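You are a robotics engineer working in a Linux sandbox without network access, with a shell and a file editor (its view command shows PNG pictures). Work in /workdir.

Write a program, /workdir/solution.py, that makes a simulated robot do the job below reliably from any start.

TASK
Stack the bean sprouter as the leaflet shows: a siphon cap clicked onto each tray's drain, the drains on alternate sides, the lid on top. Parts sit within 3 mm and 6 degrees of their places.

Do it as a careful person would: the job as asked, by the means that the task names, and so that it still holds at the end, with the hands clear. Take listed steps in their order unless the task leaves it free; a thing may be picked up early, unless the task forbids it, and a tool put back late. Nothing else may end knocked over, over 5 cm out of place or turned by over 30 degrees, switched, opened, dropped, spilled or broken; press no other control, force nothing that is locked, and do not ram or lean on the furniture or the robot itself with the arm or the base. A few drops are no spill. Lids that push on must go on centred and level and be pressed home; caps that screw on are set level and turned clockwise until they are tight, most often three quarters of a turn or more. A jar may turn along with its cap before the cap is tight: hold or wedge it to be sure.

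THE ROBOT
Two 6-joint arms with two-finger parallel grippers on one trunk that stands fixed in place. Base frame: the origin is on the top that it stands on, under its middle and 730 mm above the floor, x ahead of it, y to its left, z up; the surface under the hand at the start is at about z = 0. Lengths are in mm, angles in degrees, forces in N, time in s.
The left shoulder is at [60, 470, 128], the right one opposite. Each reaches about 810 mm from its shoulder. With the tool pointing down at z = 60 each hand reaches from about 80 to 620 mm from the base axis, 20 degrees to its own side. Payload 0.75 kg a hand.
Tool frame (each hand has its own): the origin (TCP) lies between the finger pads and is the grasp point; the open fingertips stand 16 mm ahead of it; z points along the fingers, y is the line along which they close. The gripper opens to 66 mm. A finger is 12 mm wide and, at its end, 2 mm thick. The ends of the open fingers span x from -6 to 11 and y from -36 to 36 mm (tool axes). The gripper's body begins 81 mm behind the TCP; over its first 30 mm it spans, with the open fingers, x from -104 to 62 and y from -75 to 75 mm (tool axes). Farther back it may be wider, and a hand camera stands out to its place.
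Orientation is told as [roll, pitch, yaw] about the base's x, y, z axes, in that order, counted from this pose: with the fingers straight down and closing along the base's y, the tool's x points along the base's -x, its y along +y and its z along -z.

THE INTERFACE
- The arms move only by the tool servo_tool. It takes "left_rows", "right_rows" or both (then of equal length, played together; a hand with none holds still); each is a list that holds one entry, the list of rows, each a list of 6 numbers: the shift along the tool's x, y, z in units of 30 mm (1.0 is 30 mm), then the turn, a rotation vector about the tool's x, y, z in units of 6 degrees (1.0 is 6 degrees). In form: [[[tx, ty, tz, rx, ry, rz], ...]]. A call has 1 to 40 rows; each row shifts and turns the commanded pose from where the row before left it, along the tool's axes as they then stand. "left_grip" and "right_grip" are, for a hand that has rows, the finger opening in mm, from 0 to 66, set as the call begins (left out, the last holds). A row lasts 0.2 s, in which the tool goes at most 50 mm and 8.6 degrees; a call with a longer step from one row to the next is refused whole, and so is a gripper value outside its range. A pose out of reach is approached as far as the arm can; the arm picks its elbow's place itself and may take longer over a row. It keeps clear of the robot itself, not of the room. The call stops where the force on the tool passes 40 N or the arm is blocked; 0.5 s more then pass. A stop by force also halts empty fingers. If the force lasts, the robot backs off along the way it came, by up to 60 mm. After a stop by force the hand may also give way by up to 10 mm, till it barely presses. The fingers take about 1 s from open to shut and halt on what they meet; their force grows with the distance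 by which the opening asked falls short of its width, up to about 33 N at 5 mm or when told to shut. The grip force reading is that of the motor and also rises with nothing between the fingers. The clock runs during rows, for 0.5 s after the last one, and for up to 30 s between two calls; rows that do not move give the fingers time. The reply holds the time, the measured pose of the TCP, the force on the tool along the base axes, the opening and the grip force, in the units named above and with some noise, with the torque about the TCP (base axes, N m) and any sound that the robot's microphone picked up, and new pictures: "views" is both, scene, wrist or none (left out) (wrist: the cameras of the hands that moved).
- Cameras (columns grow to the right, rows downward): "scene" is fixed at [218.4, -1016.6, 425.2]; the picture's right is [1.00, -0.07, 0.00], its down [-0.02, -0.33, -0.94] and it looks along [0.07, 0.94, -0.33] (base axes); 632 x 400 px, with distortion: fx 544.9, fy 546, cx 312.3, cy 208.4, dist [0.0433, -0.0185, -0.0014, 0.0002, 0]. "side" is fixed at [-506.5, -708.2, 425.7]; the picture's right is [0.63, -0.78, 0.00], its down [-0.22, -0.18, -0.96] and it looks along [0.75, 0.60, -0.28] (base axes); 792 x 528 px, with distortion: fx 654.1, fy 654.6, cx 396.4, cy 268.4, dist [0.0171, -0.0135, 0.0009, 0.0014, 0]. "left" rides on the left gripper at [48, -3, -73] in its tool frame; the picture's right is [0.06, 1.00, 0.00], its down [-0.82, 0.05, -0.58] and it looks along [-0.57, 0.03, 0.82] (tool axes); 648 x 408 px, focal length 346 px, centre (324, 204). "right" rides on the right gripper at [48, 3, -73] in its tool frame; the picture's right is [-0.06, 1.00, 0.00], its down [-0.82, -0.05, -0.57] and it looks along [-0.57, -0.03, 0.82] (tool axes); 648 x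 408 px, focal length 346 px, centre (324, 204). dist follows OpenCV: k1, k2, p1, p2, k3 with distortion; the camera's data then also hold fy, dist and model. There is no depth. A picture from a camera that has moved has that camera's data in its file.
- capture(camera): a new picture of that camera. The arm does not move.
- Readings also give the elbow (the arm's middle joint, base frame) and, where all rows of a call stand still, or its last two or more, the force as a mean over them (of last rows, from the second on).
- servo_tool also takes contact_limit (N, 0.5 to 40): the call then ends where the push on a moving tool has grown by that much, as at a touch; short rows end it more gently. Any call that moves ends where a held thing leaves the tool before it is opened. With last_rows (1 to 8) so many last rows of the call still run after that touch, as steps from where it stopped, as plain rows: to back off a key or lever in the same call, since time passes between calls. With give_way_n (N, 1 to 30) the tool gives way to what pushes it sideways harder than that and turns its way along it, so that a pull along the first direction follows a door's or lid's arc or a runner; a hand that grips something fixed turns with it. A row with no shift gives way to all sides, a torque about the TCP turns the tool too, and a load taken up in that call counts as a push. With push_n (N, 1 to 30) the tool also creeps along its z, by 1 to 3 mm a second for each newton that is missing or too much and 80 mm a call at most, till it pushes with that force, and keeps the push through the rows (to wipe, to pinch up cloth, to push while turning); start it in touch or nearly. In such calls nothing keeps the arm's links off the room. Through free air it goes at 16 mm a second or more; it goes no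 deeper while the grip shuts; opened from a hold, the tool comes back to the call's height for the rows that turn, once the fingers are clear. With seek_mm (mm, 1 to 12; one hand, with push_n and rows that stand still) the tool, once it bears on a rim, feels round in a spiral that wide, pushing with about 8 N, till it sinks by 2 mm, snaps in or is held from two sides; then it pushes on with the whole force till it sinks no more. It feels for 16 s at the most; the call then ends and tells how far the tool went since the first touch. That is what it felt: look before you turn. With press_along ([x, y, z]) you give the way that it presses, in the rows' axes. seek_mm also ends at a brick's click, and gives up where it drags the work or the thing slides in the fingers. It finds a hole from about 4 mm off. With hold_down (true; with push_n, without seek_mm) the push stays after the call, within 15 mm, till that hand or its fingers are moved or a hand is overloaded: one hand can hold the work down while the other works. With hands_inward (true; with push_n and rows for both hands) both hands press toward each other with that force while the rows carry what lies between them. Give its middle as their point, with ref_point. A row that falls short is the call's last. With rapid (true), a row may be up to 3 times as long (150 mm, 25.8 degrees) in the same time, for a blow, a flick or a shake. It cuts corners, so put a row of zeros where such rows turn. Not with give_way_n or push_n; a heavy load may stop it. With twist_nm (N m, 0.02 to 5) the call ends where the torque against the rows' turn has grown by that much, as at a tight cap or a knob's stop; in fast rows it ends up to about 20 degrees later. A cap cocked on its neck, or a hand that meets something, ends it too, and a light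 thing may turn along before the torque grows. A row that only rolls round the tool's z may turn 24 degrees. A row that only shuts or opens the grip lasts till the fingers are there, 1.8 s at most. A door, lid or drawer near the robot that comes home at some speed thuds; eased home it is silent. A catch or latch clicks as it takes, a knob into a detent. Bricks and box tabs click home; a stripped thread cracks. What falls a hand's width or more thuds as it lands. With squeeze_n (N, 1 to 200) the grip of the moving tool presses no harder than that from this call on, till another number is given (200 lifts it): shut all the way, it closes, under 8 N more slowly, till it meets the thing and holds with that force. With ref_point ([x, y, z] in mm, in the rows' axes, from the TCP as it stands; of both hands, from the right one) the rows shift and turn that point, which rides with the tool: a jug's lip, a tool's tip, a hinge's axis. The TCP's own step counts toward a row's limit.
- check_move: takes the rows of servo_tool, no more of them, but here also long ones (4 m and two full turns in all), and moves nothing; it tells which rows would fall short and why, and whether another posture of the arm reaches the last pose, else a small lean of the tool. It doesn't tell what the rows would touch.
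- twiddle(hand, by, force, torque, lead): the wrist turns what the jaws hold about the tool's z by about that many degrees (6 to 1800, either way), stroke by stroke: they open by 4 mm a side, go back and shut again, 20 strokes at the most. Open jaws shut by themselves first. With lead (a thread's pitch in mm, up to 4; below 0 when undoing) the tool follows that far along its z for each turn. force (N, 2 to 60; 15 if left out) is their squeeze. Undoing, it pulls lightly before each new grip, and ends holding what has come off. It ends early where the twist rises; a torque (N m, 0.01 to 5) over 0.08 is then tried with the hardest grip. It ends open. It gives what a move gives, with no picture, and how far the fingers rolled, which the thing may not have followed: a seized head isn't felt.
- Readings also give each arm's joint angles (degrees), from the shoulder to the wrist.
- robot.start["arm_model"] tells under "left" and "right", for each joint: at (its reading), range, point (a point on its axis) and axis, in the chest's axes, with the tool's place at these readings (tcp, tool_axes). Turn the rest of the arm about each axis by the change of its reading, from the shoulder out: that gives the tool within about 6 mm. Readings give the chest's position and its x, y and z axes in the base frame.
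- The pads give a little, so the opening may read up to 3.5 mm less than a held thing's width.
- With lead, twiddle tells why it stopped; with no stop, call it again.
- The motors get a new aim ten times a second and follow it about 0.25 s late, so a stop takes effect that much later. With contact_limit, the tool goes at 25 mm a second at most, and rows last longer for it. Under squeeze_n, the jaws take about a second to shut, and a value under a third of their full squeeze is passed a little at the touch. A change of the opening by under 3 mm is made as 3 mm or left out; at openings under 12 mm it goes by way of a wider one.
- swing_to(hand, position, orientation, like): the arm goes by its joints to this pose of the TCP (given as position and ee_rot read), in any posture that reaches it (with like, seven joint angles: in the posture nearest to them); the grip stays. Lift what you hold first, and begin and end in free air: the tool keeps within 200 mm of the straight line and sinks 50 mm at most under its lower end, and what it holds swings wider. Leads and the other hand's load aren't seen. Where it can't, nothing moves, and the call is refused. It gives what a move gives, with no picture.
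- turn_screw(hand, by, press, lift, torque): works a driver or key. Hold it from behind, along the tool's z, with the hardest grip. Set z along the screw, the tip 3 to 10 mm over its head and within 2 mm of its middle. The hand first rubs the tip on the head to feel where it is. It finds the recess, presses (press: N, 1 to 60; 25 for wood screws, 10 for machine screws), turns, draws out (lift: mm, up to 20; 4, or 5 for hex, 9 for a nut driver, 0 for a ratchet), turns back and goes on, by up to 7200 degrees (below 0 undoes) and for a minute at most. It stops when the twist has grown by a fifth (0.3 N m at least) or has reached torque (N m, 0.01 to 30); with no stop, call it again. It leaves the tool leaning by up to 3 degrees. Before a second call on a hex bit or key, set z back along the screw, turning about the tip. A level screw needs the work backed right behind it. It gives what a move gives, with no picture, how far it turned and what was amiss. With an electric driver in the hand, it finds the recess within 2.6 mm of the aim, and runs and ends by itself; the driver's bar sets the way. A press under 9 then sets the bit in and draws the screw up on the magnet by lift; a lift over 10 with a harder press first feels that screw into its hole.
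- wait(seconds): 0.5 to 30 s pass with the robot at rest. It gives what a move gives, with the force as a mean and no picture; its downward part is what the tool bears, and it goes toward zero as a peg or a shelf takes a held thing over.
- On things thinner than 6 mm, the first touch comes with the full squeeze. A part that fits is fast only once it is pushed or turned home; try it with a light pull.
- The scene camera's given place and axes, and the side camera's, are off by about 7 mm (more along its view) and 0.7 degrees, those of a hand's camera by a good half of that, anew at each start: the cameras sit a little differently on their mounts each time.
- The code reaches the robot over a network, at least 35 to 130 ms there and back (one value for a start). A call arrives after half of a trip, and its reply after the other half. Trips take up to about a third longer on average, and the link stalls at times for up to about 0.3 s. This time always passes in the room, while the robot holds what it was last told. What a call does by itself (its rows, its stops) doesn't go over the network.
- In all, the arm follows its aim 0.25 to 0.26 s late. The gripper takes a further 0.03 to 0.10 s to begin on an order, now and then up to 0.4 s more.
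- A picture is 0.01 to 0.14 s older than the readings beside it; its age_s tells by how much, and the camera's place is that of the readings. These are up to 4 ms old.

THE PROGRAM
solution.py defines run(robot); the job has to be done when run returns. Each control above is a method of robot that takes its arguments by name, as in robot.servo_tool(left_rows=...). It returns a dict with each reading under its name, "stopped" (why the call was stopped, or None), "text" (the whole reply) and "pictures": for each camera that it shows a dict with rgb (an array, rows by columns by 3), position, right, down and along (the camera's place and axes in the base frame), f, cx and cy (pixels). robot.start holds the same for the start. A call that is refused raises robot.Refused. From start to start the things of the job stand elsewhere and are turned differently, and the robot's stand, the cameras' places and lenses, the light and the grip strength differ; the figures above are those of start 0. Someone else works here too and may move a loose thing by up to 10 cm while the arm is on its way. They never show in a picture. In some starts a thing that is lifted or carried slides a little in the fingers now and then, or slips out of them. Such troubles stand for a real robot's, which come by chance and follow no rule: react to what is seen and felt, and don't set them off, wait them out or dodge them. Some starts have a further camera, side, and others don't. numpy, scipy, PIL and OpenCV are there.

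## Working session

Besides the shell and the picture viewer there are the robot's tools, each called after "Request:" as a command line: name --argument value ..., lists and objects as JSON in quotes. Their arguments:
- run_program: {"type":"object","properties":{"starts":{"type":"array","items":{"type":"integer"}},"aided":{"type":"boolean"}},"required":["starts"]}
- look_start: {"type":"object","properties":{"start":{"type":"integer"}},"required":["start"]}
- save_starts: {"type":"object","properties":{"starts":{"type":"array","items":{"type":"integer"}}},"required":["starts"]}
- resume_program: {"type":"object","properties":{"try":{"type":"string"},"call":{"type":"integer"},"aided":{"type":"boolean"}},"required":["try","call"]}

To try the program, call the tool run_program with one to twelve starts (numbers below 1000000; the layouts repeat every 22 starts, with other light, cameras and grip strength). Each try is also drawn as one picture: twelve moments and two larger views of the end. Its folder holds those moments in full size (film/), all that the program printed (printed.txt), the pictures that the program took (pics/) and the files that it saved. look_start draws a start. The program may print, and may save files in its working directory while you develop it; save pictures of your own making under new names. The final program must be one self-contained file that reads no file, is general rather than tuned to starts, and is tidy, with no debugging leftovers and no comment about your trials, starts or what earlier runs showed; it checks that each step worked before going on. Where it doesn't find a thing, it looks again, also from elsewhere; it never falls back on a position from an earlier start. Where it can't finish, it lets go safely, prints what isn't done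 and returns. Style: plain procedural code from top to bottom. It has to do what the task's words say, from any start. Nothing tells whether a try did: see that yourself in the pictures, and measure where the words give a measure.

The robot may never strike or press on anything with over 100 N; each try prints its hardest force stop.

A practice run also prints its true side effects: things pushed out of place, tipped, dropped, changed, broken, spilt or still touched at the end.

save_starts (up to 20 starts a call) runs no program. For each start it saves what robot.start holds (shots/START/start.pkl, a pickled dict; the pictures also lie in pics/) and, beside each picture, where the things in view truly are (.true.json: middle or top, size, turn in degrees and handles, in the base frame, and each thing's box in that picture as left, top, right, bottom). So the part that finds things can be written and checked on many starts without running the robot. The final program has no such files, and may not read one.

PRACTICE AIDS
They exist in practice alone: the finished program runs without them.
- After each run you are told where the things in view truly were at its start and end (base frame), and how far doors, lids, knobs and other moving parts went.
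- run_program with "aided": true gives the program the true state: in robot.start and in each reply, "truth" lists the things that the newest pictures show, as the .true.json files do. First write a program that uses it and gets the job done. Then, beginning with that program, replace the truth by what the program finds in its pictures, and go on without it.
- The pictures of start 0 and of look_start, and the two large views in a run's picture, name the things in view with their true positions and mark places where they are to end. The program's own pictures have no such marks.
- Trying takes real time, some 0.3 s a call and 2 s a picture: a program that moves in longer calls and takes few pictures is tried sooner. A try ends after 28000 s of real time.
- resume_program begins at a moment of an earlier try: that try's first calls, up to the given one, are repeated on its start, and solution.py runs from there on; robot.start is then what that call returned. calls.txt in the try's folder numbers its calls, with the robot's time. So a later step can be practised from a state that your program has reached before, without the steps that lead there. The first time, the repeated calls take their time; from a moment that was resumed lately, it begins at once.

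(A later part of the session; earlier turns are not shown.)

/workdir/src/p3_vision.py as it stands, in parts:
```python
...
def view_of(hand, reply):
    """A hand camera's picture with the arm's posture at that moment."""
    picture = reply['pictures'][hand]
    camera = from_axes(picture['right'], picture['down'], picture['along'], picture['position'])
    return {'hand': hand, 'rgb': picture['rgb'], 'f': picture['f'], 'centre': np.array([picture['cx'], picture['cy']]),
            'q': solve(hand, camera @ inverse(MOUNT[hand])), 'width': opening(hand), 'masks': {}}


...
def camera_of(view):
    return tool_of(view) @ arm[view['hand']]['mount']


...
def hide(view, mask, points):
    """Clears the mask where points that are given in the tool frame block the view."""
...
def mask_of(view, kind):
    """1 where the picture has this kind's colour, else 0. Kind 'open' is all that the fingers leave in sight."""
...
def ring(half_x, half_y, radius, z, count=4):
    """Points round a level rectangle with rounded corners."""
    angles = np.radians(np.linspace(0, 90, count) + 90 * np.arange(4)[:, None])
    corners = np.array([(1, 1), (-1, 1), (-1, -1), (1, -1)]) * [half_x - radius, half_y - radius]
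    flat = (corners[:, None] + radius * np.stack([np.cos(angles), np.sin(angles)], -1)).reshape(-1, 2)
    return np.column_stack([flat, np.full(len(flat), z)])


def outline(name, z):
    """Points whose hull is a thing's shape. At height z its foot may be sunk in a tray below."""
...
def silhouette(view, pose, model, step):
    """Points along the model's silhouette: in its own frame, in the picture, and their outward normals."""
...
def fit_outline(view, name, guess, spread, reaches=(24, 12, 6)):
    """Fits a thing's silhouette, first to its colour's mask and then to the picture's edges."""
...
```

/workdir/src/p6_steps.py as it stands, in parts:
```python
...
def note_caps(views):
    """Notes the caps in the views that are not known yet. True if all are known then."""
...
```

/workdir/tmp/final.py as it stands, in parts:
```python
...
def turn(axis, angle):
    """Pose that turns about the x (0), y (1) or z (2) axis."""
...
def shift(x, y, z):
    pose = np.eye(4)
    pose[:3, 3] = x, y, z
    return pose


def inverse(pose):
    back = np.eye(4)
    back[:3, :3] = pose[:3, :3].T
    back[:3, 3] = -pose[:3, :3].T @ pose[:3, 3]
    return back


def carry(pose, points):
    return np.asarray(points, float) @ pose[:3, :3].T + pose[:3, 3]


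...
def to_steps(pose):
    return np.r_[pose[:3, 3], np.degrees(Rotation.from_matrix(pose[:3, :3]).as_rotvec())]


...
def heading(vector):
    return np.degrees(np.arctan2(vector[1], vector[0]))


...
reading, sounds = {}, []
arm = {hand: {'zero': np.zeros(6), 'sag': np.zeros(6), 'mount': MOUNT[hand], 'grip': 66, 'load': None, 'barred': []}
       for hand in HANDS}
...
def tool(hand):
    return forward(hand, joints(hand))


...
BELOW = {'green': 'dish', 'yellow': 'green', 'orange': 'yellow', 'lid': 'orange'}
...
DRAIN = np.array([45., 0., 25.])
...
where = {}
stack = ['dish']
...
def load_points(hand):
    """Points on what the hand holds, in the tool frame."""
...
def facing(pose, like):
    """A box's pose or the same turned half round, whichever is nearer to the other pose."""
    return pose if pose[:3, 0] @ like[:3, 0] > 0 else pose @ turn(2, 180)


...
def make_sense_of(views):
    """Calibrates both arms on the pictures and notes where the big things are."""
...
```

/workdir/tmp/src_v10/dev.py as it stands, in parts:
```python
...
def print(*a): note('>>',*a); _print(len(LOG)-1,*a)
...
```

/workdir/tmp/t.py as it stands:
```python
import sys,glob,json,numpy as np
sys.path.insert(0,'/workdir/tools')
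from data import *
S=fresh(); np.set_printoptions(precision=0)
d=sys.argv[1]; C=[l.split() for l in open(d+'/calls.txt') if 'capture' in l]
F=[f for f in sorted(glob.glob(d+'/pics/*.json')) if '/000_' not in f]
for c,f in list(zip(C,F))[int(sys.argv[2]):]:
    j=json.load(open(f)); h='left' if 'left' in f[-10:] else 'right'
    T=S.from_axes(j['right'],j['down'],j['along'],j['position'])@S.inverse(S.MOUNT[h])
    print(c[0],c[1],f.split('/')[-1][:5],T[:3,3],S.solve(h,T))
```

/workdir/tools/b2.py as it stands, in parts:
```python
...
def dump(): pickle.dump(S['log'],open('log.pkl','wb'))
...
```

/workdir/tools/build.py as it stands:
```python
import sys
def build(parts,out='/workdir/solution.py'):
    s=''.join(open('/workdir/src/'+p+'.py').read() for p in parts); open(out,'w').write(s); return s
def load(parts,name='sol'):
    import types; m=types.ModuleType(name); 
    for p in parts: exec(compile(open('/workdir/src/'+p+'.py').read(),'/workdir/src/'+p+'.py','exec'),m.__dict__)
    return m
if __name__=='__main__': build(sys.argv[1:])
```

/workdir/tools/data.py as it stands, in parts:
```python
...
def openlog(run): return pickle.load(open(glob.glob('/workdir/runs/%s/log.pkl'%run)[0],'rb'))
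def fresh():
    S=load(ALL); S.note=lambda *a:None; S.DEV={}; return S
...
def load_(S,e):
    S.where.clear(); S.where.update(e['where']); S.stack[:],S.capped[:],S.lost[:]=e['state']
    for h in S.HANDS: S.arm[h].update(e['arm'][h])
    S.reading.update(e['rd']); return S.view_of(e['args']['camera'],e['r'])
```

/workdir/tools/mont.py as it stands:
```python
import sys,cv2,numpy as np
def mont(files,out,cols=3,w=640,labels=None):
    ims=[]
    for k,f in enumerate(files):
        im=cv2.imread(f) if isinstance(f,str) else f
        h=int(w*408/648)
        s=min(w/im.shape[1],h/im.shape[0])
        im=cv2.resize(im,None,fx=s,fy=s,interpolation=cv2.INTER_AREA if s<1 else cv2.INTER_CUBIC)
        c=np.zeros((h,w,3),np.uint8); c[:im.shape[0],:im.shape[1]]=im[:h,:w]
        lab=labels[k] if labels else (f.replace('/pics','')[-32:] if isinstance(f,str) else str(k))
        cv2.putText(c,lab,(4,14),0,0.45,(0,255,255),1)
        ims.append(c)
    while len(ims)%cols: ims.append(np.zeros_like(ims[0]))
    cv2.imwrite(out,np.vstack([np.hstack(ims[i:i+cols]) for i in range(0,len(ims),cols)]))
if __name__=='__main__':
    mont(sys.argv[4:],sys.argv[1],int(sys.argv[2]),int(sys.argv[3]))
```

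Request:
run_program --starts '[204,205,206,207,208,209,210,211,212,213,214,215]'

```text
start 204: the program ran to its end; ended at 971 s after 448 calls; force stops 0; side effects: none; picture: runs/048_start204/film.png
truly, at the start (base frame, mm): sprouter drip dish middle [200.0, -8.0, 23.0], turned -12.0 degrees; green sprouting tray middle [288.0, 158.0, 23.0], turned 170.0 degrees; yellow sprouting tray middle [236.0, 321.0, 23.0], turned 4.0 degrees; orange sprouting tray middle [224.0, -182.0, 23.0], turned 0.0 degrees; vented sprouter lid middle [277.0, -458.0, 15.0], turned -32.0 degrees; siphon cap middle [331.0, -43.0, 9.0], turned -82.0 degrees; siphon cap middle [137.0, -306.0, 9.0], turned -30.0 degrees; siphon cap middle [382.0, -243.0, 9.0], turned 15.0 degrees; leaflet middle [536.0, -6.0, 133.0], turned -84.0 degrees; peg rack middle [278.0, -278.0, 9.0], turned -90.0 degrees
truly, at the end (base frame, mm): sprouter drip dish middle [199.0, -8.0, 23.0], turned -11.0 degrees; green sprouting tray middle [200.0, -7.0, 62.0], turned -12.0 degrees; yellow sprouting tray middle [200.0, -6.0, 102.0], turned 169.0 degrees; orange sprouting tray middle [200.0, -7.0, 142.0], turned -12.0 degrees; vented sprouter lid middle [201.0, -7.0, 174.0], turned -12.0 degrees; siphon cap middle [244.0, -16.0, 140.0], turned -91.0 degrees; siphon cap middle [156.0, 3.0, 100.0], turned -28.0 degrees; siphon cap middle [244.0, -16.0, 60.0], turned 67.0 degrees; peg rack middle [278.0, -278.0, 9.0], turned -90.0 degrees; red plug middle [245.0, -670.0, 8.0], turned -90.0 degrees; red plug middle [245.0, -750.0, 8.0], turned -90.0 degrees; red lead middle [124.0, -710.0, 3.0]
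Trying again: green is not where it was.
The sprouter is stacked.

start 205: the program ran to its end; ended at 1043 s after 476 calls; force stops 0; side effects: none; picture: runs/048_start205/film.png
truly, at the start (base frame, mm): sprouter drip dish middle [293.0, -3.0, 23.0], turned -92.0 degrees; green sprouting tray middle [225.0, 171.0, 23.0], turned 0.0 degrees; yellow sprouting tray middle [240.0, 325.0, 23.0], turned -180.0 degrees; orange sprouting tray middle [281.0, -165.0, 23.0], turned 1.0 degrees; vented sprouter lid middle [429.0, -440.0, 15.0], turned -173.0 degrees; siphon cap middle [141.0, -92.0, 9.0], turned 49.0 degrees; siphon cap middle [164.0, -7.0, 9.0], turned -59.0 degrees; siphon cap middle [366.0, -309.0, 9.0], turned 171.0 degrees; leaflet middle [506.0, 38.0, 133.0], turned -81.0 degrees; peg rack middle [278.0, -278.0, 9.0], turned -90.0 degrees
truly, at the end (base frame, mm): sprouter drip dish middle [293.0, -3.0, 23.0], turned -92.0 degrees; green sprouting tray middle [293.0, -2.0, 62.0], turned -92.0 degrees; yellow sprouting tray middle [294.0, -2.0, 102.0], turned 88.0 degrees; orange sprouting tray middle [294.0, -2.0, 142.0], turned -92.0 degrees; vented sprouter lid middle [294.0, -3.0, 174.0], turned -92.0 degrees; siphon cap middle [291.0, -47.0, 60.0], turned 165.0 degrees; siphon cap middle [295.0, 43.0, 100.0], turned 91.0 degrees; siphon cap middle [292.0, -47.0, 140.0], turned -164.0 degrees; red plug middle [245.0, -670.0, 8.0], turned -90.0 degrees; peg rack middle [278.0, -278.0, 9.0], turned -90.0 degrees; red plug middle [245.0, -750.0, 8.0], turned -90.0 degrees; red lead middle [124.0, -710.0, 3.0]
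The sprouter is stacked.

start 206: the program ran to its end; ended at 1072 s after 511 calls; force stops 1, the hardest at 40 N; side effects: none; picture: runs/048_start206/film.png
truly, at the start (base frame, mm): sprouter drip dish middle [294.0, -15.0, 23.0], turned -91.0 degrees; green sprouting tray middle [110.0, 161.0, 23.0], turned -128.0 degrees; yellow sprouting tray middle [293.0, 415.0, 23.0], turned 166.0 degrees; orange sprouting tray middle [270.0, -168.0, 23.0], turned 1.0 degrees; vented sprouter lid middle [274.0, -460.0, 15.0], turned -127.0 degrees; siphon cap middle [172.0, -44.0, 9.0], turned -96.0 degrees; siphon cap middle [413.0, -317.0, 9.0], turned -7.0 degrees; siphon cap middle [142.0, -243.0, 9.0], turned 9.0 degrees; leaflet middle [543.0, 54.0, 133.0], turned -104.0 degrees; peg rack middle [219.0, -282.0, 9.0], turned -106.0 degrees; red plug middle [245.0, -670.0, 8.0], turned -90.0 degrees
truly, at the end (base frame, mm): sprouter drip dish middle [294.0, -16.0, 23.0], turned -91.0 degrees; green sprouting tray middle [294.0, -15.0, 62.0], turned -91.0 degrees; yellow sprouting tray middle [294.0, -16.0, 102.0], turned 89.0 degrees; orange sprouting tray middle [294.0, -15.0, 142.0], turned -91.0 degrees; vented sprouter lid middle [295.0, -15.0, 174.0], turned -91.0 degrees; siphon cap middle [295.0, 29.0, 100.0], turned 93.0 degrees; siphon cap middle [293.0, -60.0, 60.0], turned 88.0 degrees; siphon cap middle [293.0, -60.0, 140.0], turned 161.0 degrees; peg rack middle [221.0, -280.0, 9.0], turned -107.0 degrees; red plug middle [245.0, -670.0, 8.0], turned -90.0 degrees; red plug middle [245.0, -750.0, 8.0], turned -90.0 degrees; red lead middle [124.0, -710.0, 3.0]
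Trying again: yellow is not where it was.
Trying again: the right arm was stopped: stopped in row 2 (right hand): the force on the tool passed its limit at 40 N (the readings are from after the stop); the commanded pose is now the measured one.
The sprouter is stacked.

start 207: the program ran to its end; ended at 966 s after 468 calls; force stops 0; side effects: none; picture: runs/048_start207/film.png
truly, at the start (base frame, mm): sprouter drip dish middle [267.0, -24.0, 23.0], turned 7.0 degrees; green sprouting tray middle [327.0, 175.0, 23.0], turned 108.0 degrees; yellow sprouting tray middle [253.0, 388.0, 23.0], turned -28.0 degrees; orange sprouting tray middle [259.0, -180.0, 23.0], turned -1.0 degrees; vented sprouter lid middle [297.0, -446.0, 15.0], turned 119.0 degrees; siphon cap middle [179.0, -373.0, 9.0], turned -170.0 degrees; siphon cap middle [384.0, -218.0, 9.0], turned -85.0 degrees; siphon cap middle [400.0, -281.0, 9.0], turned 115.0 degrees; leaflet middle [547.0, -21.0, 133.0], turned -97.0 degrees; peg rack middle [278.0, -278.0, 9.0], turned -90.0 degrees
truly, at the end (base frame, mm): sprouter drip dish middle [267.0, -23.0, 23.0], turned 9.0 degrees; green sprouting tray middle [267.0, -24.0, 62.0], turned -171.0 degrees; yellow sprouting tray middle [266.0, -25.0, 102.0], turned 9.0 degrees; orange sprouting tray middle [267.0, -24.0, 142.0], turned -171.0 degrees; vented sprouter lid middle [268.0, -25.0, 174.0], turned -171.0 degrees; siphon cap middle [223.0, -31.0, 140.0], turned 58.0 degrees; siphon cap middle [311.0, -18.0, 100.0], turned 107.0 degrees; siphon cap middle [222.0, -31.0, 60.0], turned -50.0 degrees; peg rack middle [278.0, -278.0, 9.0], turned -90.0 degrees; red plug middle [245.0, -670.0, 8.0], turned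 -90.0 degrees; red plug middle [245.0, -750.0, 8.0], turned -90.0 degrees; red lead middle [124.0, -710.0, 3.0]
The sprouter is stacked.

start 208: the program ran to its end; ended at 1110 s after 508 calls; force stops 0; side effects: none; picture: runs/048_start208/film.png
truly, at the start (base frame, mm): sprouter drip dish middle [206.0, 13.0, 23.0], turned -119.0 degrees; green sprouting tray middle [212.0, 215.0, 23.0], turned -66.0 degrees; yellow sprouting tray middle [380.0, 437.0, 23.0], turned 82.0 degrees; orange sprouting tray middle [244.0, -170.0, 23.0], turned 90.0 degrees; vented sprouter lid middle [393.0, -419.0, 15.0], turned -101.0 degrees; siphon cap middle [345.0, -234.0, 9.0], turned 27.0 degrees; siphon cap middle [353.0, -125.0, 9.0], turned 134.0 degrees; siphon cap middle [165.0, -346.0, 9.0], turned 99.0 degrees; leaflet middle [502.0, -27.0, 133.0], turned -92.0 degrees; peg rack middle [278.0, -278.0, 9.0], turned -90.0 degrees
truly, at the end (base frame, mm): sprouter drip dish middle [206.0, 13.0, 23.0], turned -121.0 degrees; green sprouting tray middle [206.0, 13.0, 62.0], turned -121.0 degrees; yellow sprouting tray middle [207.0, 14.0, 102.0], turned 59.0 degrees; orange sprouting tray middle [208.0, 14.0, 142.0], turned -121.0 degrees; vented sprouter lid middle [207.0, 14.0, 174.0], turned -121.0 degrees; siphon cap middle [184.0, -24.0, 140.0], turned 161.0 degrees; siphon cap middle [183.0, -25.0, 60.0], turned 16.0 degrees; siphon cap middle [230.0, 52.0, 100.0], turned -21.0 degrees; peg rack middle [278.0, -278.0, 9.0], turned -90.0 degrees; red plug middle [245.0, -670.0, 8.0], turned -90.0 degrees; red lead middle [124.0, -710.0, 3.0]
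Trying again: the left arm was stopped: stopped in row 6 (left hand): the held thing left the tool; the commanded pose is now the measured one.
Trying again: the orange is not seen in the hand.
The sprouter is stacked.

start 209: the program ran to its end; ended at 898 s after 446 calls; force stops 0; side effects: none; picture: runs/048_start209/film.png
truly, at the start (base frame, mm): sprouter drip dish middle [194.0, 38.0, 23.0], turned 70.0 degrees; green sprouting tray middle [280.0, 318.0, 23.0], turned -108.0 degrees; yellow sprouting tray middle [464.0, 321.0, 23.0], turned 115.0 degrees; orange sprouting tray middle [314.0, -144.0, 23.0], turned 1.0 degrees; vented sprouter lid middle [362.0, -424.0, 15.0], turned -61.0 degrees; siphon cap middle [162.0, -163.0, 9.0], turned -114.0 degrees; siphon cap middle [334.0, -44.0, 9.0], turned -72.0 degrees; siphon cap middle [275.0, -269.0, 9.0], turned 37.0 degrees; leaflet middle [541.0, -55.0, 133.0], turned -100.0 degrees; peg rack middle [177.0, -288.0, 9.0], turned -56.0 degrees
truly, at the end (base frame, mm): sprouter drip dish middle [195.0, 36.0, 23.0], turned 70.0 degrees; green sprouting tray middle [195.0, 35.0, 62.0], turned -110.0 degrees; yellow sprouting tray middle [195.0, 36.0, 102.0], turned 70.0 degrees; orange sprouting tray middle [194.0, 36.0, 142.0], turned -110.0 degrees; vented sprouter lid middle [195.0, 35.0, 174.0], turned 70.0 degrees; siphon cap middle [211.0, 78.0, 100.0], turned 47.0 degrees; siphon cap middle [179.0, -7.0, 60.0], turned 35.0 degrees; siphon cap middle [179.0, -7.0, 140.0], turned 105.0 degrees; red plug middle [245.0, -670.0, 8.0], turned -90.0 degrees; peg rack middle [177.0, -288.0, 9.0], turned -56.0 degrees; red lead middle [124.0, -710.0, 3.0]
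The sprouter is stacked.

start 210: the program ran to its end; ended at 915 s after 441 calls; force stops 0; side effects: none; picture: runs/048_start210/film.png
truly, at the start (base frame, mm): sprouter drip dish middle [187.0, -32.0, 23.0], turned -79.0 degrees; green sprouting tray middle [279.0, 133.0, 23.0], turned 7.0 degrees; yellow sprouting tray middle [273.0, 352.0, 23.0], turned 46.0 degrees; orange sprouting tray middle [288.0, -219.0, 23.0], turned -12.0 degrees; vented sprouter lid middle [269.0, -488.0, 15.0], turned -70.0 degrees; siphon cap middle [173.0, -152.0, 9.0], turned -62.0 degrees; siphon cap middle [176.0, -264.0, 9.0], turned 69.0 degrees; siphon cap middle [136.0, -208.0, 9.0], turned -109.0 degrees; peg rack middle [278.0, -328.0, 9.0], turned -90.0 degrees
truly, at the end (base frame, mm): sprouter drip dish middle [187.0, -33.0, 23.0], turned -79.0 degrees; green sprouting tray middle [186.0, -33.0, 62.0], turned -79.0 degrees; yellow sprouting tray middle [188.0, -34.0, 102.0], turned 101.0 degrees; orange sprouting tray middle [188.0, -33.0, 142.0], turned -79.0 degrees; vented sprouter lid middle [187.0, -33.0, 174.0], turned -79.0 degrees; siphon cap middle [196.0, -77.0, 140.0], turned -106.0 degrees; siphon cap middle [179.0, 10.0, 100.0], turned -111.0 degrees; siphon cap middle [195.0, -77.0, 60.0], turned -136.0 degrees; peg rack middle [278.0, -328.0, 9.0], turned -90.0 degrees; red plug middle [245.0, -720.0, 8.0], turned -90.0 degrees; red lead middle [124.0, -760.0, 3.0]; red plug middle [245.0, -800.0, 8.0], turned -90.0 degrees
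The sprouter is stacked.

start 211: the program ran to its end; ended at 1003 s after 474 calls; force stops 0; side effects: none; picture: runs/048_start211/film.png
truly, at the start (base frame, mm): sprouter drip dish middle [283.0, -2.0, 23.0], turned -1.0 degrees; green sprouting tray middle [160.0, 188.0, 23.0], turned -102.0 degrees; yellow sprouting tray middle [317.0, 458.0, 23.0], turned 89.0 degrees; orange sprouting tray middle [274.0, -152.0, 23.0], turned -1.0 degrees; vented sprouter lid middle [427.0, -296.0, 15.0], turned -88.0 degrees; siphon cap middle [168.0, -134.0, 9.0], turned 99.0 degrees; siphon cap middle [167.0, -357.0, 9.0], turned -158.0 degrees; siphon cap middle [387.0, -6.0, 9.0], turned -172.0 degrees; leaflet middle [525.0, 107.0, 133.0], turned -87.0 degrees; peg rack middle [278.0, -278.0, 9.0], turned -90.0 degrees
truly, at the end (base frame, mm): sprouter drip dish middle [283.0, -3.0, 23.0], turned -1.0 degrees; green sprouting tray middle [283.0, -2.0, 62.0], turned 179.0 degrees; yellow sprouting tray middle [283.0, -3.0, 102.0], turned -1.0 degrees; orange sprouting tray middle [283.0, -3.0, 142.0], turned 179.0 degrees; vented sprouter lid middle [283.0, -3.0, 174.0], turned -1.0 degrees; siphon cap middle [328.0, -4.0, 100.0], turned 76.0 degrees; siphon cap middle [238.0, -2.0, 140.0], turned -112.0 degrees; siphon cap middle [238.0, -1.0, 60.0], turned 162.0 degrees; peg rack middle [278.0, -278.0, 9.0], turned -90.0 degrees; red plug middle [245.0, -670.0, 8.0], turned -90.0 degrees; red plug middle [245.0, -750.0, 8.0], turned -90.0 degrees; red lead middle [124.0, -710.0, 3.0]
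The sprouter is stacked.

start 212: the program ran to its end; ended at 1219 s after 539 calls; force stops 0; side effects: none; picture: runs/048_start212/film.png
truly, at the start (base frame, mm): sprouter drip dish middle [135.0, 14.0, 23.0], turned -99.0 degrees; green sprouting tray middle [275.0, 195.0, 23.0], turned 13.0 degrees; yellow sprouting tray middle [327.0, 379.0, 23.0], turned -161.0 degrees; orange sprouting tray middle [302.0, -149.0, 23.0], turned -5.0 degrees; vented sprouter lid middle [390.0, -444.0, 15.0], turned -115.0 degrees; siphon cap middle [387.0, -317.0, 9.0], turned 146.0 degrees; siphon cap middle [137.0, -264.0, 9.0], turned -5.0 degrees; siphon cap middle [416.0, -264.0, 9.0], turned -49.0 degrees; peg rack middle [278.0, -278.0, 9.0], turned -90.0 degrees; leaflet middle [500.0, -20.0, 133.0], turned -90.0 degrees
truly, at the end (base frame, mm): sprouter drip dish middle [136.0, 13.0, 23.0], turned -99.0 degrees; green sprouting tray middle [137.0, 12.0, 62.0], turned -99.0 degrees; yellow sprouting tray middle [137.0, 12.0, 102.0], turned 81.0 degrees; orange sprouting tray middle [137.0, 11.0, 142.0], turned -99.0 degrees; vented sprouter lid middle [429.0, -486.0, 15.0], turned -115.0 degrees; siphon cap middle [144.0, 56.0, 100.0], turned 49.0 degrees; siphon cap middle [129.0, -32.0, 60.0], turned -97.0 degrees; siphon cap middle [130.0, -33.0, 140.0], turned 144.0 degrees; red plug middle [245.0, -670.0, 8.0], turned -90.0 degrees; peg rack middle [278.0, -278.0, 9.0], turned -90.0 degrees; red plug middle [245.0, -750.0, 8.0], turned -90.0 degrees; red lead middle [124.0, -710.0, 3.0]
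Trying again: orange is not where it was.
Trying again: orange is not where it was.
Trying again: orange is not where it was.
Trying again: orange is not where it was.
Trying again: orange is not where it was.
Trying again: orange is not where it was.
Trying again: the right arm was stopped: stopped in row 6 (right hand): the held thing left the tool; the commanded pose is now the measured one.
Trying again: lid is not where it was.
Giving up: it went wrong 8 times. Not done: put the lid on; clear the hands.

start 213: the program ran to its end; ended at 950 s after 445 calls; force stops 0; side effects: none; picture: runs/048_start213/film.png
truly, at the start (base frame, mm): sprouter drip dish middle [258.0, 10.0, 23.0], turned -90.0 degrees; green sprouting tray middle [250.0, 192.0, 23.0], turned -24.0 degrees; yellow sprouting tray middle [317.0, 441.0, 23.0], turned 126.0 degrees; orange sprouting tray middle [266.0, -169.0, 23.0], turned 173.0 degrees; vented sprouter lid middle [370.0, -419.0, 15.0], turned 123.0 degrees; siphon cap middle [170.0, -306.0, 19.0], turned -118.0 degrees; siphon cap middle [151.0, 14.0, 9.0], turned -48.0 degrees; siphon cap middle [378.0, -155.0, 9.0], turned 49.0 degrees; leaflet middle [537.0, -12.0, 133.0], turned -98.0 degrees; peg rack middle [156.0, -292.0, 9.0], turned -100.0 degrees
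truly, at the end (base frame, mm): sprouter drip dish middle [257.0, 10.0, 23.0], turned -90.0 degrees; green sprouting tray middle [257.0, 11.0, 62.0], turned -90.0 degrees; yellow sprouting tray middle [257.0, 10.0, 102.0], turned 90.0 degrees; orange sprouting tray middle [257.0, 11.0, 142.0], turned -90.0 degrees; vented sprouter lid middle [257.0, 10.0, 174.0], turned 90.0 degrees; siphon cap middle [257.0, -34.0, 140.0], turned 69.0 degrees; siphon cap middle [257.0, -34.0, 60.0], turned 127.0 degrees; siphon cap middle [257.0, 55.0, 100.0], turned -74.0 degrees; red plug middle [245.0, -670.0, 8.0], turned -90.0 degrees; peg rack middle [156.0, -292.0, 9.0], turned -100.0 degrees; red plug middle [245.0, -750.0, 8.0], turned -90.0 degrees; red lead middle [124.0, -710.0, 3.0]
The sprouter is stacked.

start 214: the program ran to its end; ended at 880 s after 433 calls; force stops 0; side effects: none; picture: runs/048_start214/film.png
truly, at the start (base frame, mm): sprouter drip dish middle [213.0, 13.0, 23.0], turned -175.0 degrees; green sprouting tray middle [240.0, 199.0, 23.0], turned 35.0 degrees; yellow sprouting tray middle [259.0, 445.0, 23.0], turned 162.0 degrees; orange sprouting tray middle [291.0, -153.0, 23.0], turned 17.0 degrees; vented sprouter lid middle [267.0, -409.0, 15.0], turned 107.0 degrees; siphon cap middle [174.0, -279.0, 9.0], turned 32.0 degrees; siphon cap middle [338.0, 50.0, 9.0], turned -114.0 degrees; siphon cap middle [387.0, -239.0, 9.0], turned 90.0 degrees; peg rack middle [306.0, -269.0, 9.0], turned -89.0 degrees; leaflet middle [546.0, 42.0, 133.0], turned -74.0 degrees
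truly, at the end (base frame, mm): sprouter drip dish middle [213.0, 12.0, 23.0], turned -174.0 degrees; green sprouting tray middle [213.0, 11.0, 62.0], turned 6.0 degrees; yellow sprouting tray middle [214.0, 11.0, 102.0], turned -174.0 degrees; orange sprouting tray middle [214.0, 11.0, 142.0], turned 6.0 degrees; vented sprouter lid middle [213.0, 11.0, 174.0], turned -174.0 degrees; siphon cap middle [169.0, 6.0, 100.0], turned 162.0 degrees; siphon cap middle [258.0, 16.0, 60.0], turned -39.0 degrees; siphon cap middle [258.0, 16.0, 140.0], turned -31.0 degrees; peg rack middle [306.0, -269.0, 9.0], turned -89.0 degrees; red plug middle [245.0, -670.0, 8.0], turned -90.0 degrees; red plug middle [245.0, -750.0, 8.0], turned -90.0 degrees; red lead middle [124.0, -710.0, 3.0]
The sprouter is stacked.

start 215: the program ran to its end; ended at 1048 s after 463 calls; force stops 0; side effects: none; picture: runs/048_start215/film.png
truly, at the start (base frame, mm): sprouter drip dish middle [265.0, 11.0, 23.0], turned -110.0 degrees; green sprouting tray middle [69.0, 167.0, 23.0], turned -156.0 degrees; yellow sprouting tray middle [308.0, 383.0, 23.0], turned -54.0 degrees; orange sprouting tray middle [291.0, -157.0, 23.0], turned 2.0 degrees; vented sprouter lid middle [380.0, -428.0, 15.0], turned -59.0 degrees; siphon cap middle [244.0, -247.0, 9.0], turned 90.0 degrees; siphon cap middle [162.0, -271.0, 9.0], turned 97.0 degrees; siphon cap middle [412.0, -223.0, 9.0], turned -170.0 degrees; leaflet middle [539.0, 36.0, 133.0], turned -87.0 degrees; peg rack middle [274.0, -294.0, 9.0], turned -86.0 degrees
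truly, at the end (base frame, mm): sprouter drip dish middle [265.0, 9.0, 23.0], turned -109.0 degrees; green sprouting tray middle [265.0, 8.0, 62.0], turned -109.0 degrees; yellow sprouting tray middle [265.0, 9.0, 102.0], turned 71.0 degrees; orange sprouting tray middle [265.0, 9.0, 142.0], turned -110.0 degrees; vented sprouter lid middle [265.0, 10.0, 174.0], turned 71.0 degrees; siphon cap middle [280.0, 52.0, 100.0], turned -118.0 degrees; siphon cap middle [250.0, -34.0, 60.0], turned -168.0 degrees; siphon cap middle [250.0, -34.0, 140.0], turned 29.0 degrees; peg rack middle [274.0, -294.0, 9.0], turned -86.0 degrees; red plug middle [245.0, -670.0, 8.0], turned -90.0 degrees; red plug middle [245.0, -750.0, 8.0], turned -90.0 degrees; red lead middle [124.0, -710.0, 3.0]
Trying again: green is not where it was.
The sprouter is stacked.
```

```bash
cd /workdir; sort -k2 -n tmp/memlog.txt | tail -2
```

```text
09:52:18 2101 1883
09:45:02 2103 1881
```

```bash
cd /workdir; python3 tmp/t.py runs/048_start212 62 | tail -42
```

```text
324 700.8 371_r [ 395. -440.   76.] [  6.   4. 115.  -2.  63. -63.]
333 710.9 380_l [270. 135. 296.] [-47.   6.  72. -22. 100.  79.]
346 742.3 394_l [182.  93. 371.] [-65.   6.  56. -15. 106.  44.]
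348 746.6 396_l [ 84.  95. 373.] [-91.  -3.  67.   9.  98. -33.]
350 749.3 398_l [139. 108. 373.] [-75.  -4.  69.  -5.  97.   9.]
353 756.9 401_r [ 304. -472.  223.] [ -1. -27. 117.   1.  82. -19.]
356 767.6 404_r [ 397. -441.   76.] [  6.   5. 115.  -2.  63. -63.]
364 776.8 412_l [297.  96. 296.] [-48.  22.  49. -23. 111.  89.]
377 809.0 426_l [184.  95. 373.] [-65.   5.  56. -15. 106.  45.]
379 813.3 428_l [ 82.  97. 372.] [-92.  -3.  68.  10.  98. -33.]
381 816.0 430_l [140. 109. 372.] [-75.  -5.  69.  -5.  97.   9.]
384 823.6 433_r [ 306. -472.  224.] [ -1. -26. 117.   1.  82. -19.]
387 837.4 437_r [ 399. -445.   80.] [ 10.   7. 111. -11.  69. 125.]
395 846.6 445_l [270. 124. 296.] [-48.   8.  70. -22. 100.  78.]
408 880.5 459_r [197. -94. 365.] [ 64.   9.  52.  12. 110. -52.]
410 884.8 461_r [ 98. -93. 367.] [ 90.  -0.  65. -12. 101.  25.]
412 887.5 463_r [ 152. -109.  365.] [ 74.  -3.  68.   3.  99. -17.]
415 899.9 466_r [ 416. -413.  241.] [  8.  -0.  88.   1.  91. 126.]
419 917.4 470_r [ 398. -443.   76.] [  0.   2. 118.   9.  58. -74.]
428 927.8 480_l [296.  93. 297.] [-49.  22.  49. -23. 111.  88.]
441 960.1 493_l [184.  95. 372.] [-65.   6.  56. -15. 106.  45.]
443 964.4 495_l [ 85.  96. 374.] [-91.  -3.  67.  10.  98. -33.]
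445 967.1 497_l [139. 108. 371.] [-75.  -5.  70.  -5.  96.   9.]
448 974.8 500_r [ 307. -475.  223.] [ -2. -26. 116.   1.  82. -19.]
451 988.3 504_r [ 400. -447.   77.] [  5.   4. 115.  -2.  62. 116.]
459 997.5 512_l [270. 136. 297.] [-47.   6.  72. -22. 100.  79.]
472 1031.0 525_l [184.  95. 373.] [-65.   6.  56. -15. 106.  45.]
474 1035.3 528_l [ 84.  98. 371.] [-91.  -3.  68.  10.  98. -33.]
476 1038.0 530_l [139. 109. 372.] [-75.  -5.  70.  -5.  96.   9.]
479 1050.4 533_r [ 417. -409.  241.] [  9.  -0.  88.   2.  91. 126.]
482 1060.6 536_r [ 401. -445.   77.] [  6.   5. 114.  -3.  63. 117.]
490 1069.8 544_l [298.  94. 296.] [-48.  22.  49. -23. 111.  89.]
503 1104.2 558_l [183.  95. 372.] [-65.   5.  57. -15. 106.  44.]
505 1108.5 560_l [ 84.  97. 373.] [-92.  -3.  67.  10.  98. -33.]
507 1111.3 562_l [139. 110. 372.] [-75.  -5.  70.  -6.  96.   9.]
510 1121.1 565_r [ 386. -478.  242.] [  3.  -4.  92.  -7.  96. -60.]
513 1130.6 568_r [ 403. -441.   79.] [  6.   5. 114.  -2.  63. -63.]
526 1157.2 582_r [ 367. -448.  267.] [  6. -10.  94.  -3.  95.   4.]
528 1164.5 584_r [ 474. -513.  249.] [ -10.   24.   54.    9.  118. -144.]
531 1178.2 587_r [ 451. -355.  250.] [ 23.  21.  59. -15. 115. 136.]
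534 1191.7 590_r [ 376. -474.  240.] [  3.  -5.  93.  -6.  97. -44.]
537 1207.0 593_r [ 401. -447.   76.] [  5.   5. 114.  -2.  62. 116.]
```

```bash
cd /workdir; P=runs/048_start212/pics; python3 tools/mont.py tmp/a.png 2 648 $P/380_left.png $P/412_left.png $P/445_left.png $P/394_left.png $P/398_left.png $P/593_right.png
```

```text
(no output)
```

View /workdir/tmp/a.png

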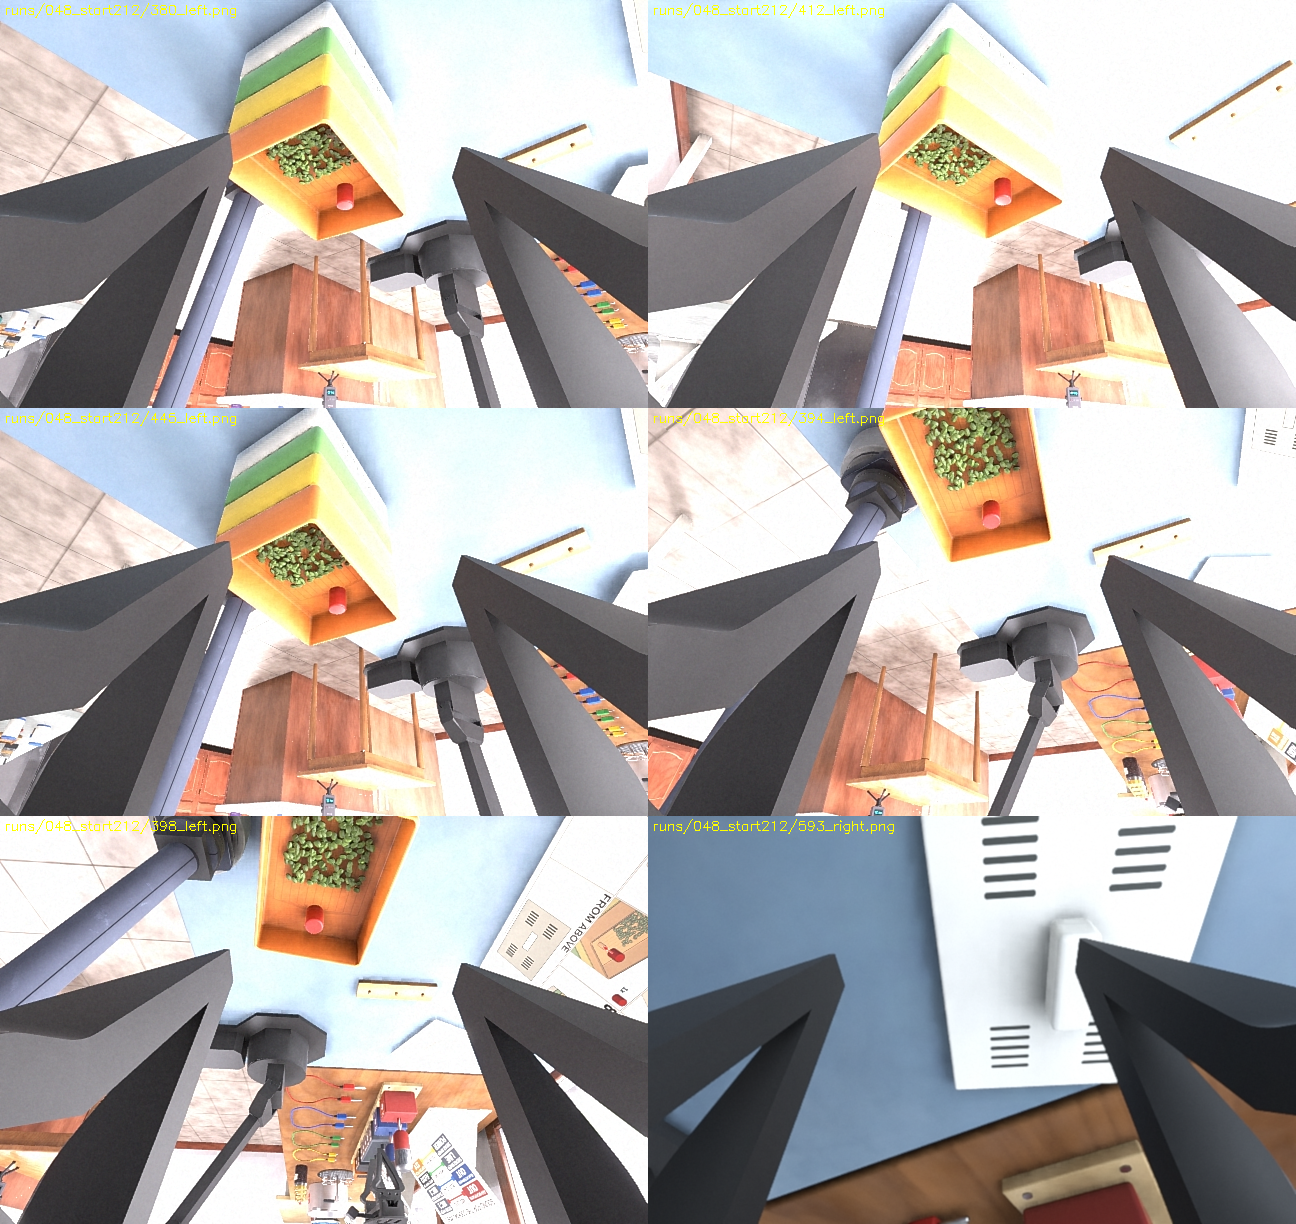

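```bash
cd /workdir; export OMP_NUM_THREADS=1; cat > tools/plain.py <<'E'
"""Views of a try without a log: the survey's calibration is done anew on its pictures."""
import sys,json,os; sys.path.insert(0,'/workdir/tools')
from data import *
def pic(S,f,width=66):
    j=json.load(open(f)); h='left' if 'left' in f[-10:] else 'right'; j['rgb']=cv2.imread(f[:-4]+'png')[...,::-1].copy()
    S.reading[h+'_grip_width']=width; return S.view_of(h,{'pictures':{h:j}})
def plain(S,run):
    d='/workdir/runs/'+run; F=[f for f in sorted(glob.glob(d+'/pics/*.json')) if '/000_' not in f]; c='/workdir/tmp/sv/'+run+'.pkl'
    if not os.path.exists(c):
        V=[pic(S,f) for f in F[:21]]; S.make_sense_of(V); S.note_caps(V); pickle.dump((S.where,S.arm),open(c,'wb'))
    w,a=pickle.load(open(c,'rb')); S.where.update(w); S.arm.update(a)
    return {int(os.path.basename(f)[:3]):f for f in F}
def overlay(S,v,f,name,g,box=(170,0,480,260),z=2):
    im=v['rgb'][...,::-1].copy(); m=S.mask_of(v,name); a=cv2.resize(im,None,fx=z,fy=z,interpolation=cv2.INTER_CUBIC)
    _,pl,_=S.silhouette(v,f['seen'] if f else S.inverse(S.camera_of(v))@g,S.outline(name,g[2,3]),6)
    for p in pl: cv2.circle(a,tuple((p*z).astype(int)),1,(0,0,0),-1)
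    for p,ms in zip(f['edges'],f['miss']) if f else (): cv2.circle(a,tuple((p*z).astype(int)),2,(255,0,0) if abs(ms)<1 else (255,0,255),-1)
    b=cv2.resize((im*(.25+.75*m[...,None])).astype(np.uint8),None,fx=z,fy=z,interpolation=cv2.INTER_NEAREST)
    x0,y0,x1,y1=np.multiply(box,z); return np.hstack([a[y0:y1,x0:x1],b[y0:y1,x0:x1]])
E
cat > tmp/t2.py <<'E'
import sys; sys.path.insert(0,'/workdir/tools')
from plain import *
S=fresh(); F=plain(S,'048_start212'); out=[]
print(S.where['dish'][:3,3],S.heading(S.where['dish'][:3,0]))
base=S.facing(S.where['dish'],S.turn(2,-99))
for i,n in enumerate(S.TRAYS): S.where[n]=S.shift(0,0,39+40*i)@base@S.turn(2,180*i); S.stack.append(n)
S.strays=lambda *a,f=S.strays:(print('strays',f(*a)),False)[1]
for k in (380,412,445,480):
    v=pic(S,F[k]); g=S.where['orange']; f=S.fit_outline(v,'orange',g,(8,8,3,.15,.15,5)); print(k,f and (f['match'],S.to_steps(S.inverse(g)@f['pose'])))
    out.append(overlay(S,v,f,'orange',g,(200,40,440,260),3))
    for n in ('yellow','green'):
        f=S.fit_outline(v,n,S.where[n],(8,8,3,.15,.15,5)); print('  ',n,f and (f['match'],S.to_steps(S.inverse(S.where[n])@f['pose'])))
cv2.imwrite('tmp/a.png',np.vstack(out[:2]))
v=pic(S,F[412]); print(v['rgb'][70:135:4,325]); print(S.arm['left']['gain'])
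E
python3 tmp/t2.py
```

```text
[137.95  15.68   0.  ] 81.48212491437634
strays False
380 (np.float64(0.348993288590604), array([ 2.28,  0.37, -1.07, -0.04, -0.  ,  0.29]))
strays False
   yellow (np.float64(0.2893081761006289), array([-2.96, -2.63, -2.25, -0.01,  0.  , -0.04]))
strays False
   green (np.float64(0.3125), array([ 1.6 ,  2.95, -2.24,  0.02,  0.01, -0.06]))
strays False
412 (np.float64(0.2875816993464052), array([ 3.31, -0.69, -2.26,  0.  ,  0.  , -0.55]))
strays False
   yellow (np.float64(0.2229299363057325), array([-2.34, -3.33, -0.24,  0.  ,  0.  ,  0.14]))
strays False
   green (np.float64(0.19875776397515527), array([ 1.17,  3.62,  0.01, -0.  , -0.  ,  0.79]))
strays False
445 (np.float64(0.37748344370860926), array([ 2.48, -0.78, -1.31, -0.03,  0.  ,  0.02]))
strays False
   yellow (np.float64(0.3125), array([-2.41, -2.84, -1.53, -0.01,  0.  , -0.05]))
strays False
   green (np.float64(0.32926829268292684), array([ 1.51,  2.86, -2.07,  0.01,  0.01, -0.18]))
strays False
480 (np.float64(0.3026315789473684), array([ 3.64, -0.14, -2.23, -0.  ,  0.  , -0.6 ]))
strays False
   yellow (np.float64(0.30128205128205127), array([-2.42, -3.3 , -0.32, -0.  ,  0.  , -0.13]))
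strays False
   green (np.float64(0.3067484662576687), array([ 1.6 ,  3.28, -0.15, -0.  , -0.  ,  0.3 ]))
[[253 254 226]
 [255 254 208]
 [254 255 206]
 [255 255 212]
 [255 255 223]
 [255 255 227]
 [255 255 230]
 [255 255 234]
 [255 255 234]
 [255 254 186]
 [255 255 184]
 [255 255 191]
 [255 255 191]
 [251 253 194]
 [255 255 202]
 [255 255 207]
 [253 252 219]]
[0.93 1.   1.06]
```

View /workdir/tmp/a.png

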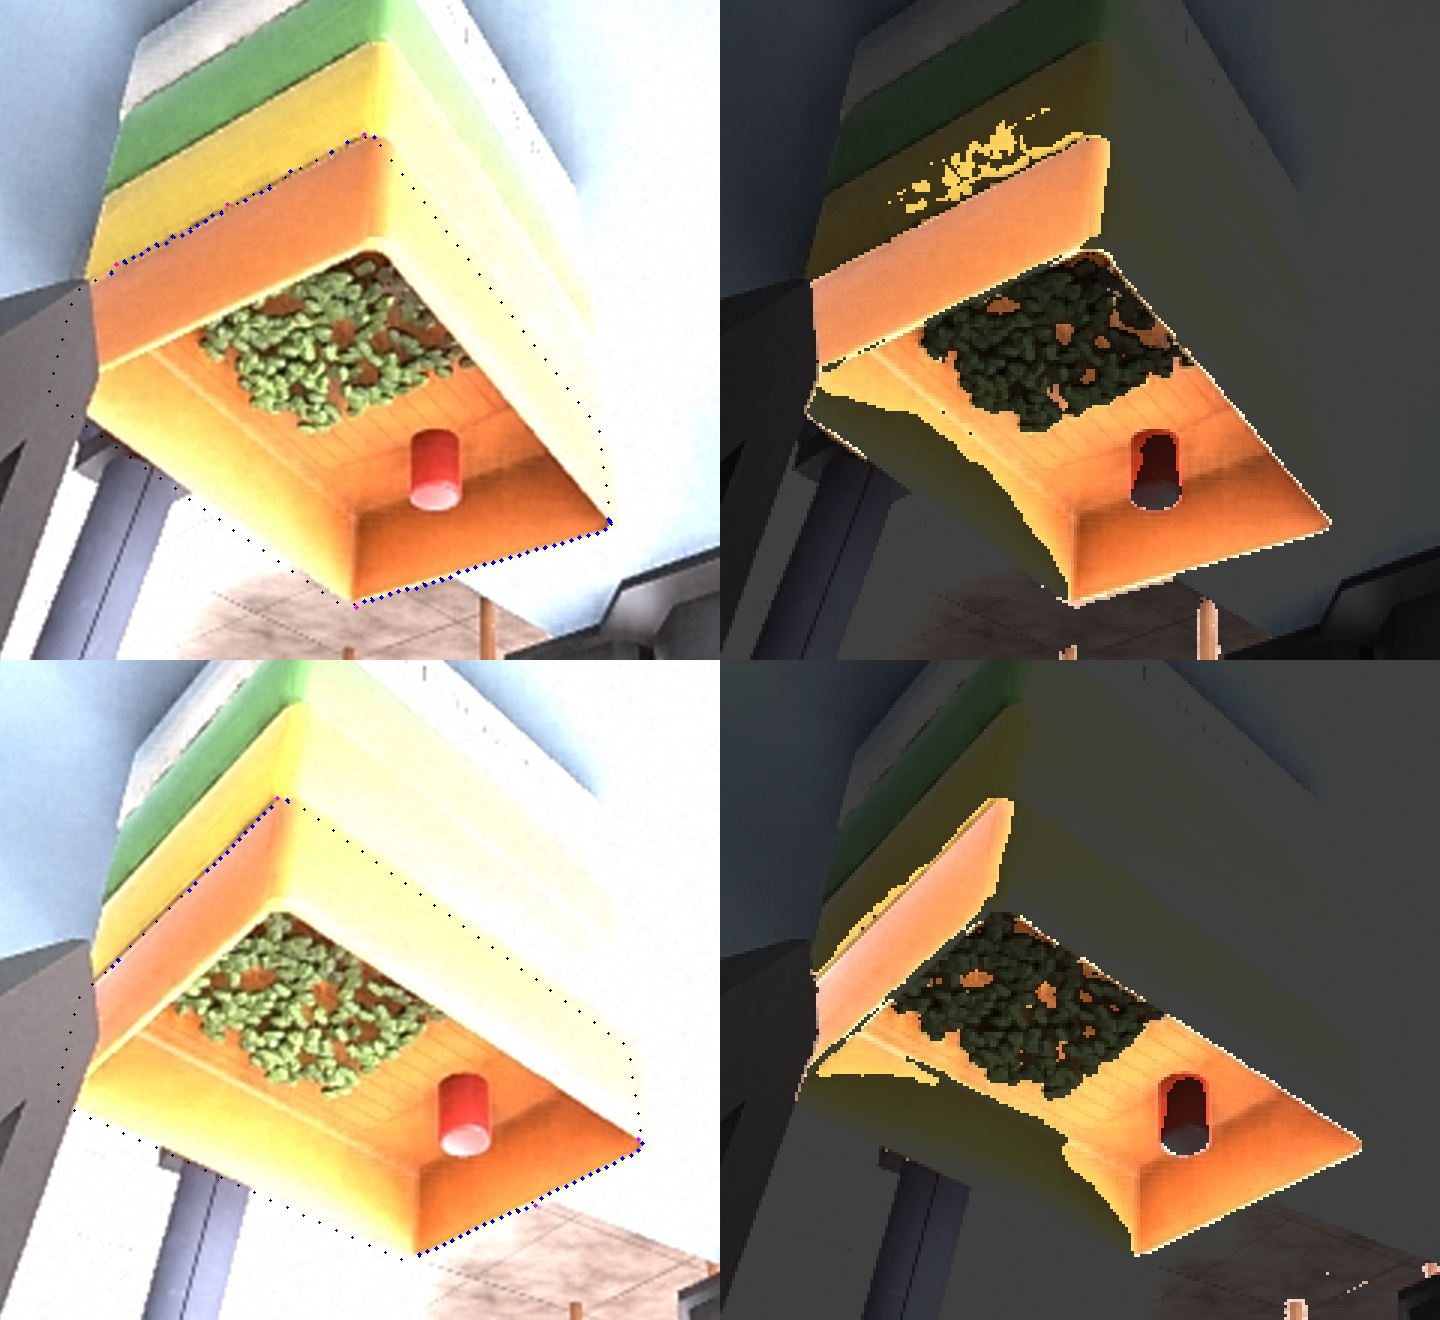

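```bash
cd /workdir; export OMP_NUM_THREADS=1; rm -f tmp/lid_b.pkl; cat > tools/glare_cache.py <<'E'
import sys; sys.path.insert(0,'/workdir/tools')
from data import *
import os
out=[]
for d in sorted(glob.glob('/workdir/runs/04[257]_*')):
    run=os.path.basename(d); L=openlog(run); step=''; n=0
    for l in open(d+'/notes.txt'):
        w=l.split()
        if len(w)<2 or not w[0].isdigit(): continue
        if w[1]=='==': step=' '.join(w[2:]); n=0
        k=int(w[0])
        if w[1] in('part','ref','tray') and L[k]['name']=='capture' and not (w[1]=='part' and 'lid' in step):
            n+=1
            if w[1]=='part' and n not in (2,5) or w[1]=='tray' and n>2: continue
            j=k
            while L[j]['name']=='capture': j-=1
            e=dict(L[k]); e['rd']={a:b for a,b in L[j]['r'].items() if a not in('pictures','truth')}
            out.append((run,k,w[1],[x for x in ('green','yellow','orange','lid') if x in step][0],e))
pickle.dump(out,open('/workdir/tmp/glare.pkl','wb')); print(len(out))
E
python3 tools/glare_cache.py
cat > tools/ev_glare.py <<'E'
import sys; sys.path.insert(0,'/workdir/tools')
from plain import *
D=pickle.load(open('/workdir/tmp/glare.pkl','rb')); S=fresh()
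def boost(v,gain):
    lut=np.clip(np.arange(256)*gain**(1/2.2),0,255).round().astype(np.uint8); return dict(v,rgb=lut[v['rgb']],masks={})
def one(i,gain):
    run,k,kind,name,e=D[i]; v=boost(load_(S,e),gain)
    if kind=='ref': name=S.BELOW[name]; a=(S.where[name],(8,8,3,.15,.15,5))
    elif kind=='tray':
        if S.arm[v['hand']]['load']: v['masks']['open']=S.hide(v,S.mask_of(v,'open'),S.load_points(v['hand']))
        a=(S.where[name],(8,8,2,.5,.5,3),(40,20,10,6))
    else:
        h=[h for h in S.HANDS if S.arm[h]['load']==name]; a=(S.tool(h[0])@S.arm[h[0]]['held'] if h else S.where[name],(6,6,6,3,3,3),(40,24,12,6))
    return v,S.fit_outline(v,name,*a),name,a[0]
if __name__=='__main__':
    R={}
    for gain in map(float,sys.argv[2:]):
        for i in range(len(D)):
            _,f,_,_=one(i,gain); R[gain,i]=f and (f['match'],f['pose'])
    pickle.dump(R,open('/workdir/tmp/glare_%s.pkl'%sys.argv[1],'wb')); B=pickle.load(open('/workdir/tmp/glare_old.pkl','rb')); C=S.ring(75,55,5,20,2)
    for gain in map(float,sys.argv[2:]):
        for kind in ('ref','part','tray'):
            I=[i for i in range(len(D)) if D[i][2]==kind and B[1,i] and B[1,i][0]>.55]
            ok=[i for i in I if R[gain,i] and R[gain,i][0]>.4]; P=C if kind!='tray' else S.DRAIN[None]
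            E=np.array([np.linalg.norm(S.carry(R[gain,i][1],P)-S.carry(B[1,i][1],P),axis=1).max() for i in ok])
            print(gain,kind,len(I),'fail',len(I)-len(ok),'err 50/90/98/max',np.percentile(E,[50,90,98,100]).round(1),[i for i,x in zip(ok,E) if x>4][:8],[i for i in I if i not in ok][:8])
E
python3 tools/ev_glare.py old 1 2 3.5
```

```text
340
1.0 ref 87 fail 0 err 50/90/98/max [0. 0. 0. 0.] [] []
1.0 part 125 fail 0 err 50/90/98/max [0. 0. 0. 0.] [] []
1.0 tray 126 fail 0 err 50/90/98/max [0. 0. 0. 0.] [] []
2.0 ref 87 fail 5 err 50/90/98/max [0.6 2.9 4.1 6.8] [63, 79, 160] [15, 31, 144, 227, 291]
2.0 part 125 fail 2 err 50/90/98/max [0.8 4.4 6.8 9.7] [11, 12, 75, 76, 91, 92, 156, 157] [223, 303]
2.0 tray 126 fail 4 err 50/90/98/max [1.4 5.5 7.3 9.7] [3, 4, 13, 89, 190, 191, 207, 232] [14, 93, 94, 143]
3.5 ref 87 fail 9 err 50/90/98/max [2.1 6.6 7.6 8. ] [47, 63, 74, 79, 95, 96, 107, 112] [0, 15, 31, 80, 85, 144, 228, 297]
3.5 part 125 fail 6 err 50/90/98/max [ 2.7  7.5  9.5 13.5] [1, 11, 12, 27, 28, 43, 44, 60] [81, 206, 223, 299, 303, 304]
3.5 tray 126 fail 15 err 50/90/98/max [ 2.7  9.1 10.9 13.1] [3, 4, 19, 20, 24, 25, 62, 67] [13, 14, 84, 93, 94, 133, 137, 158]
```

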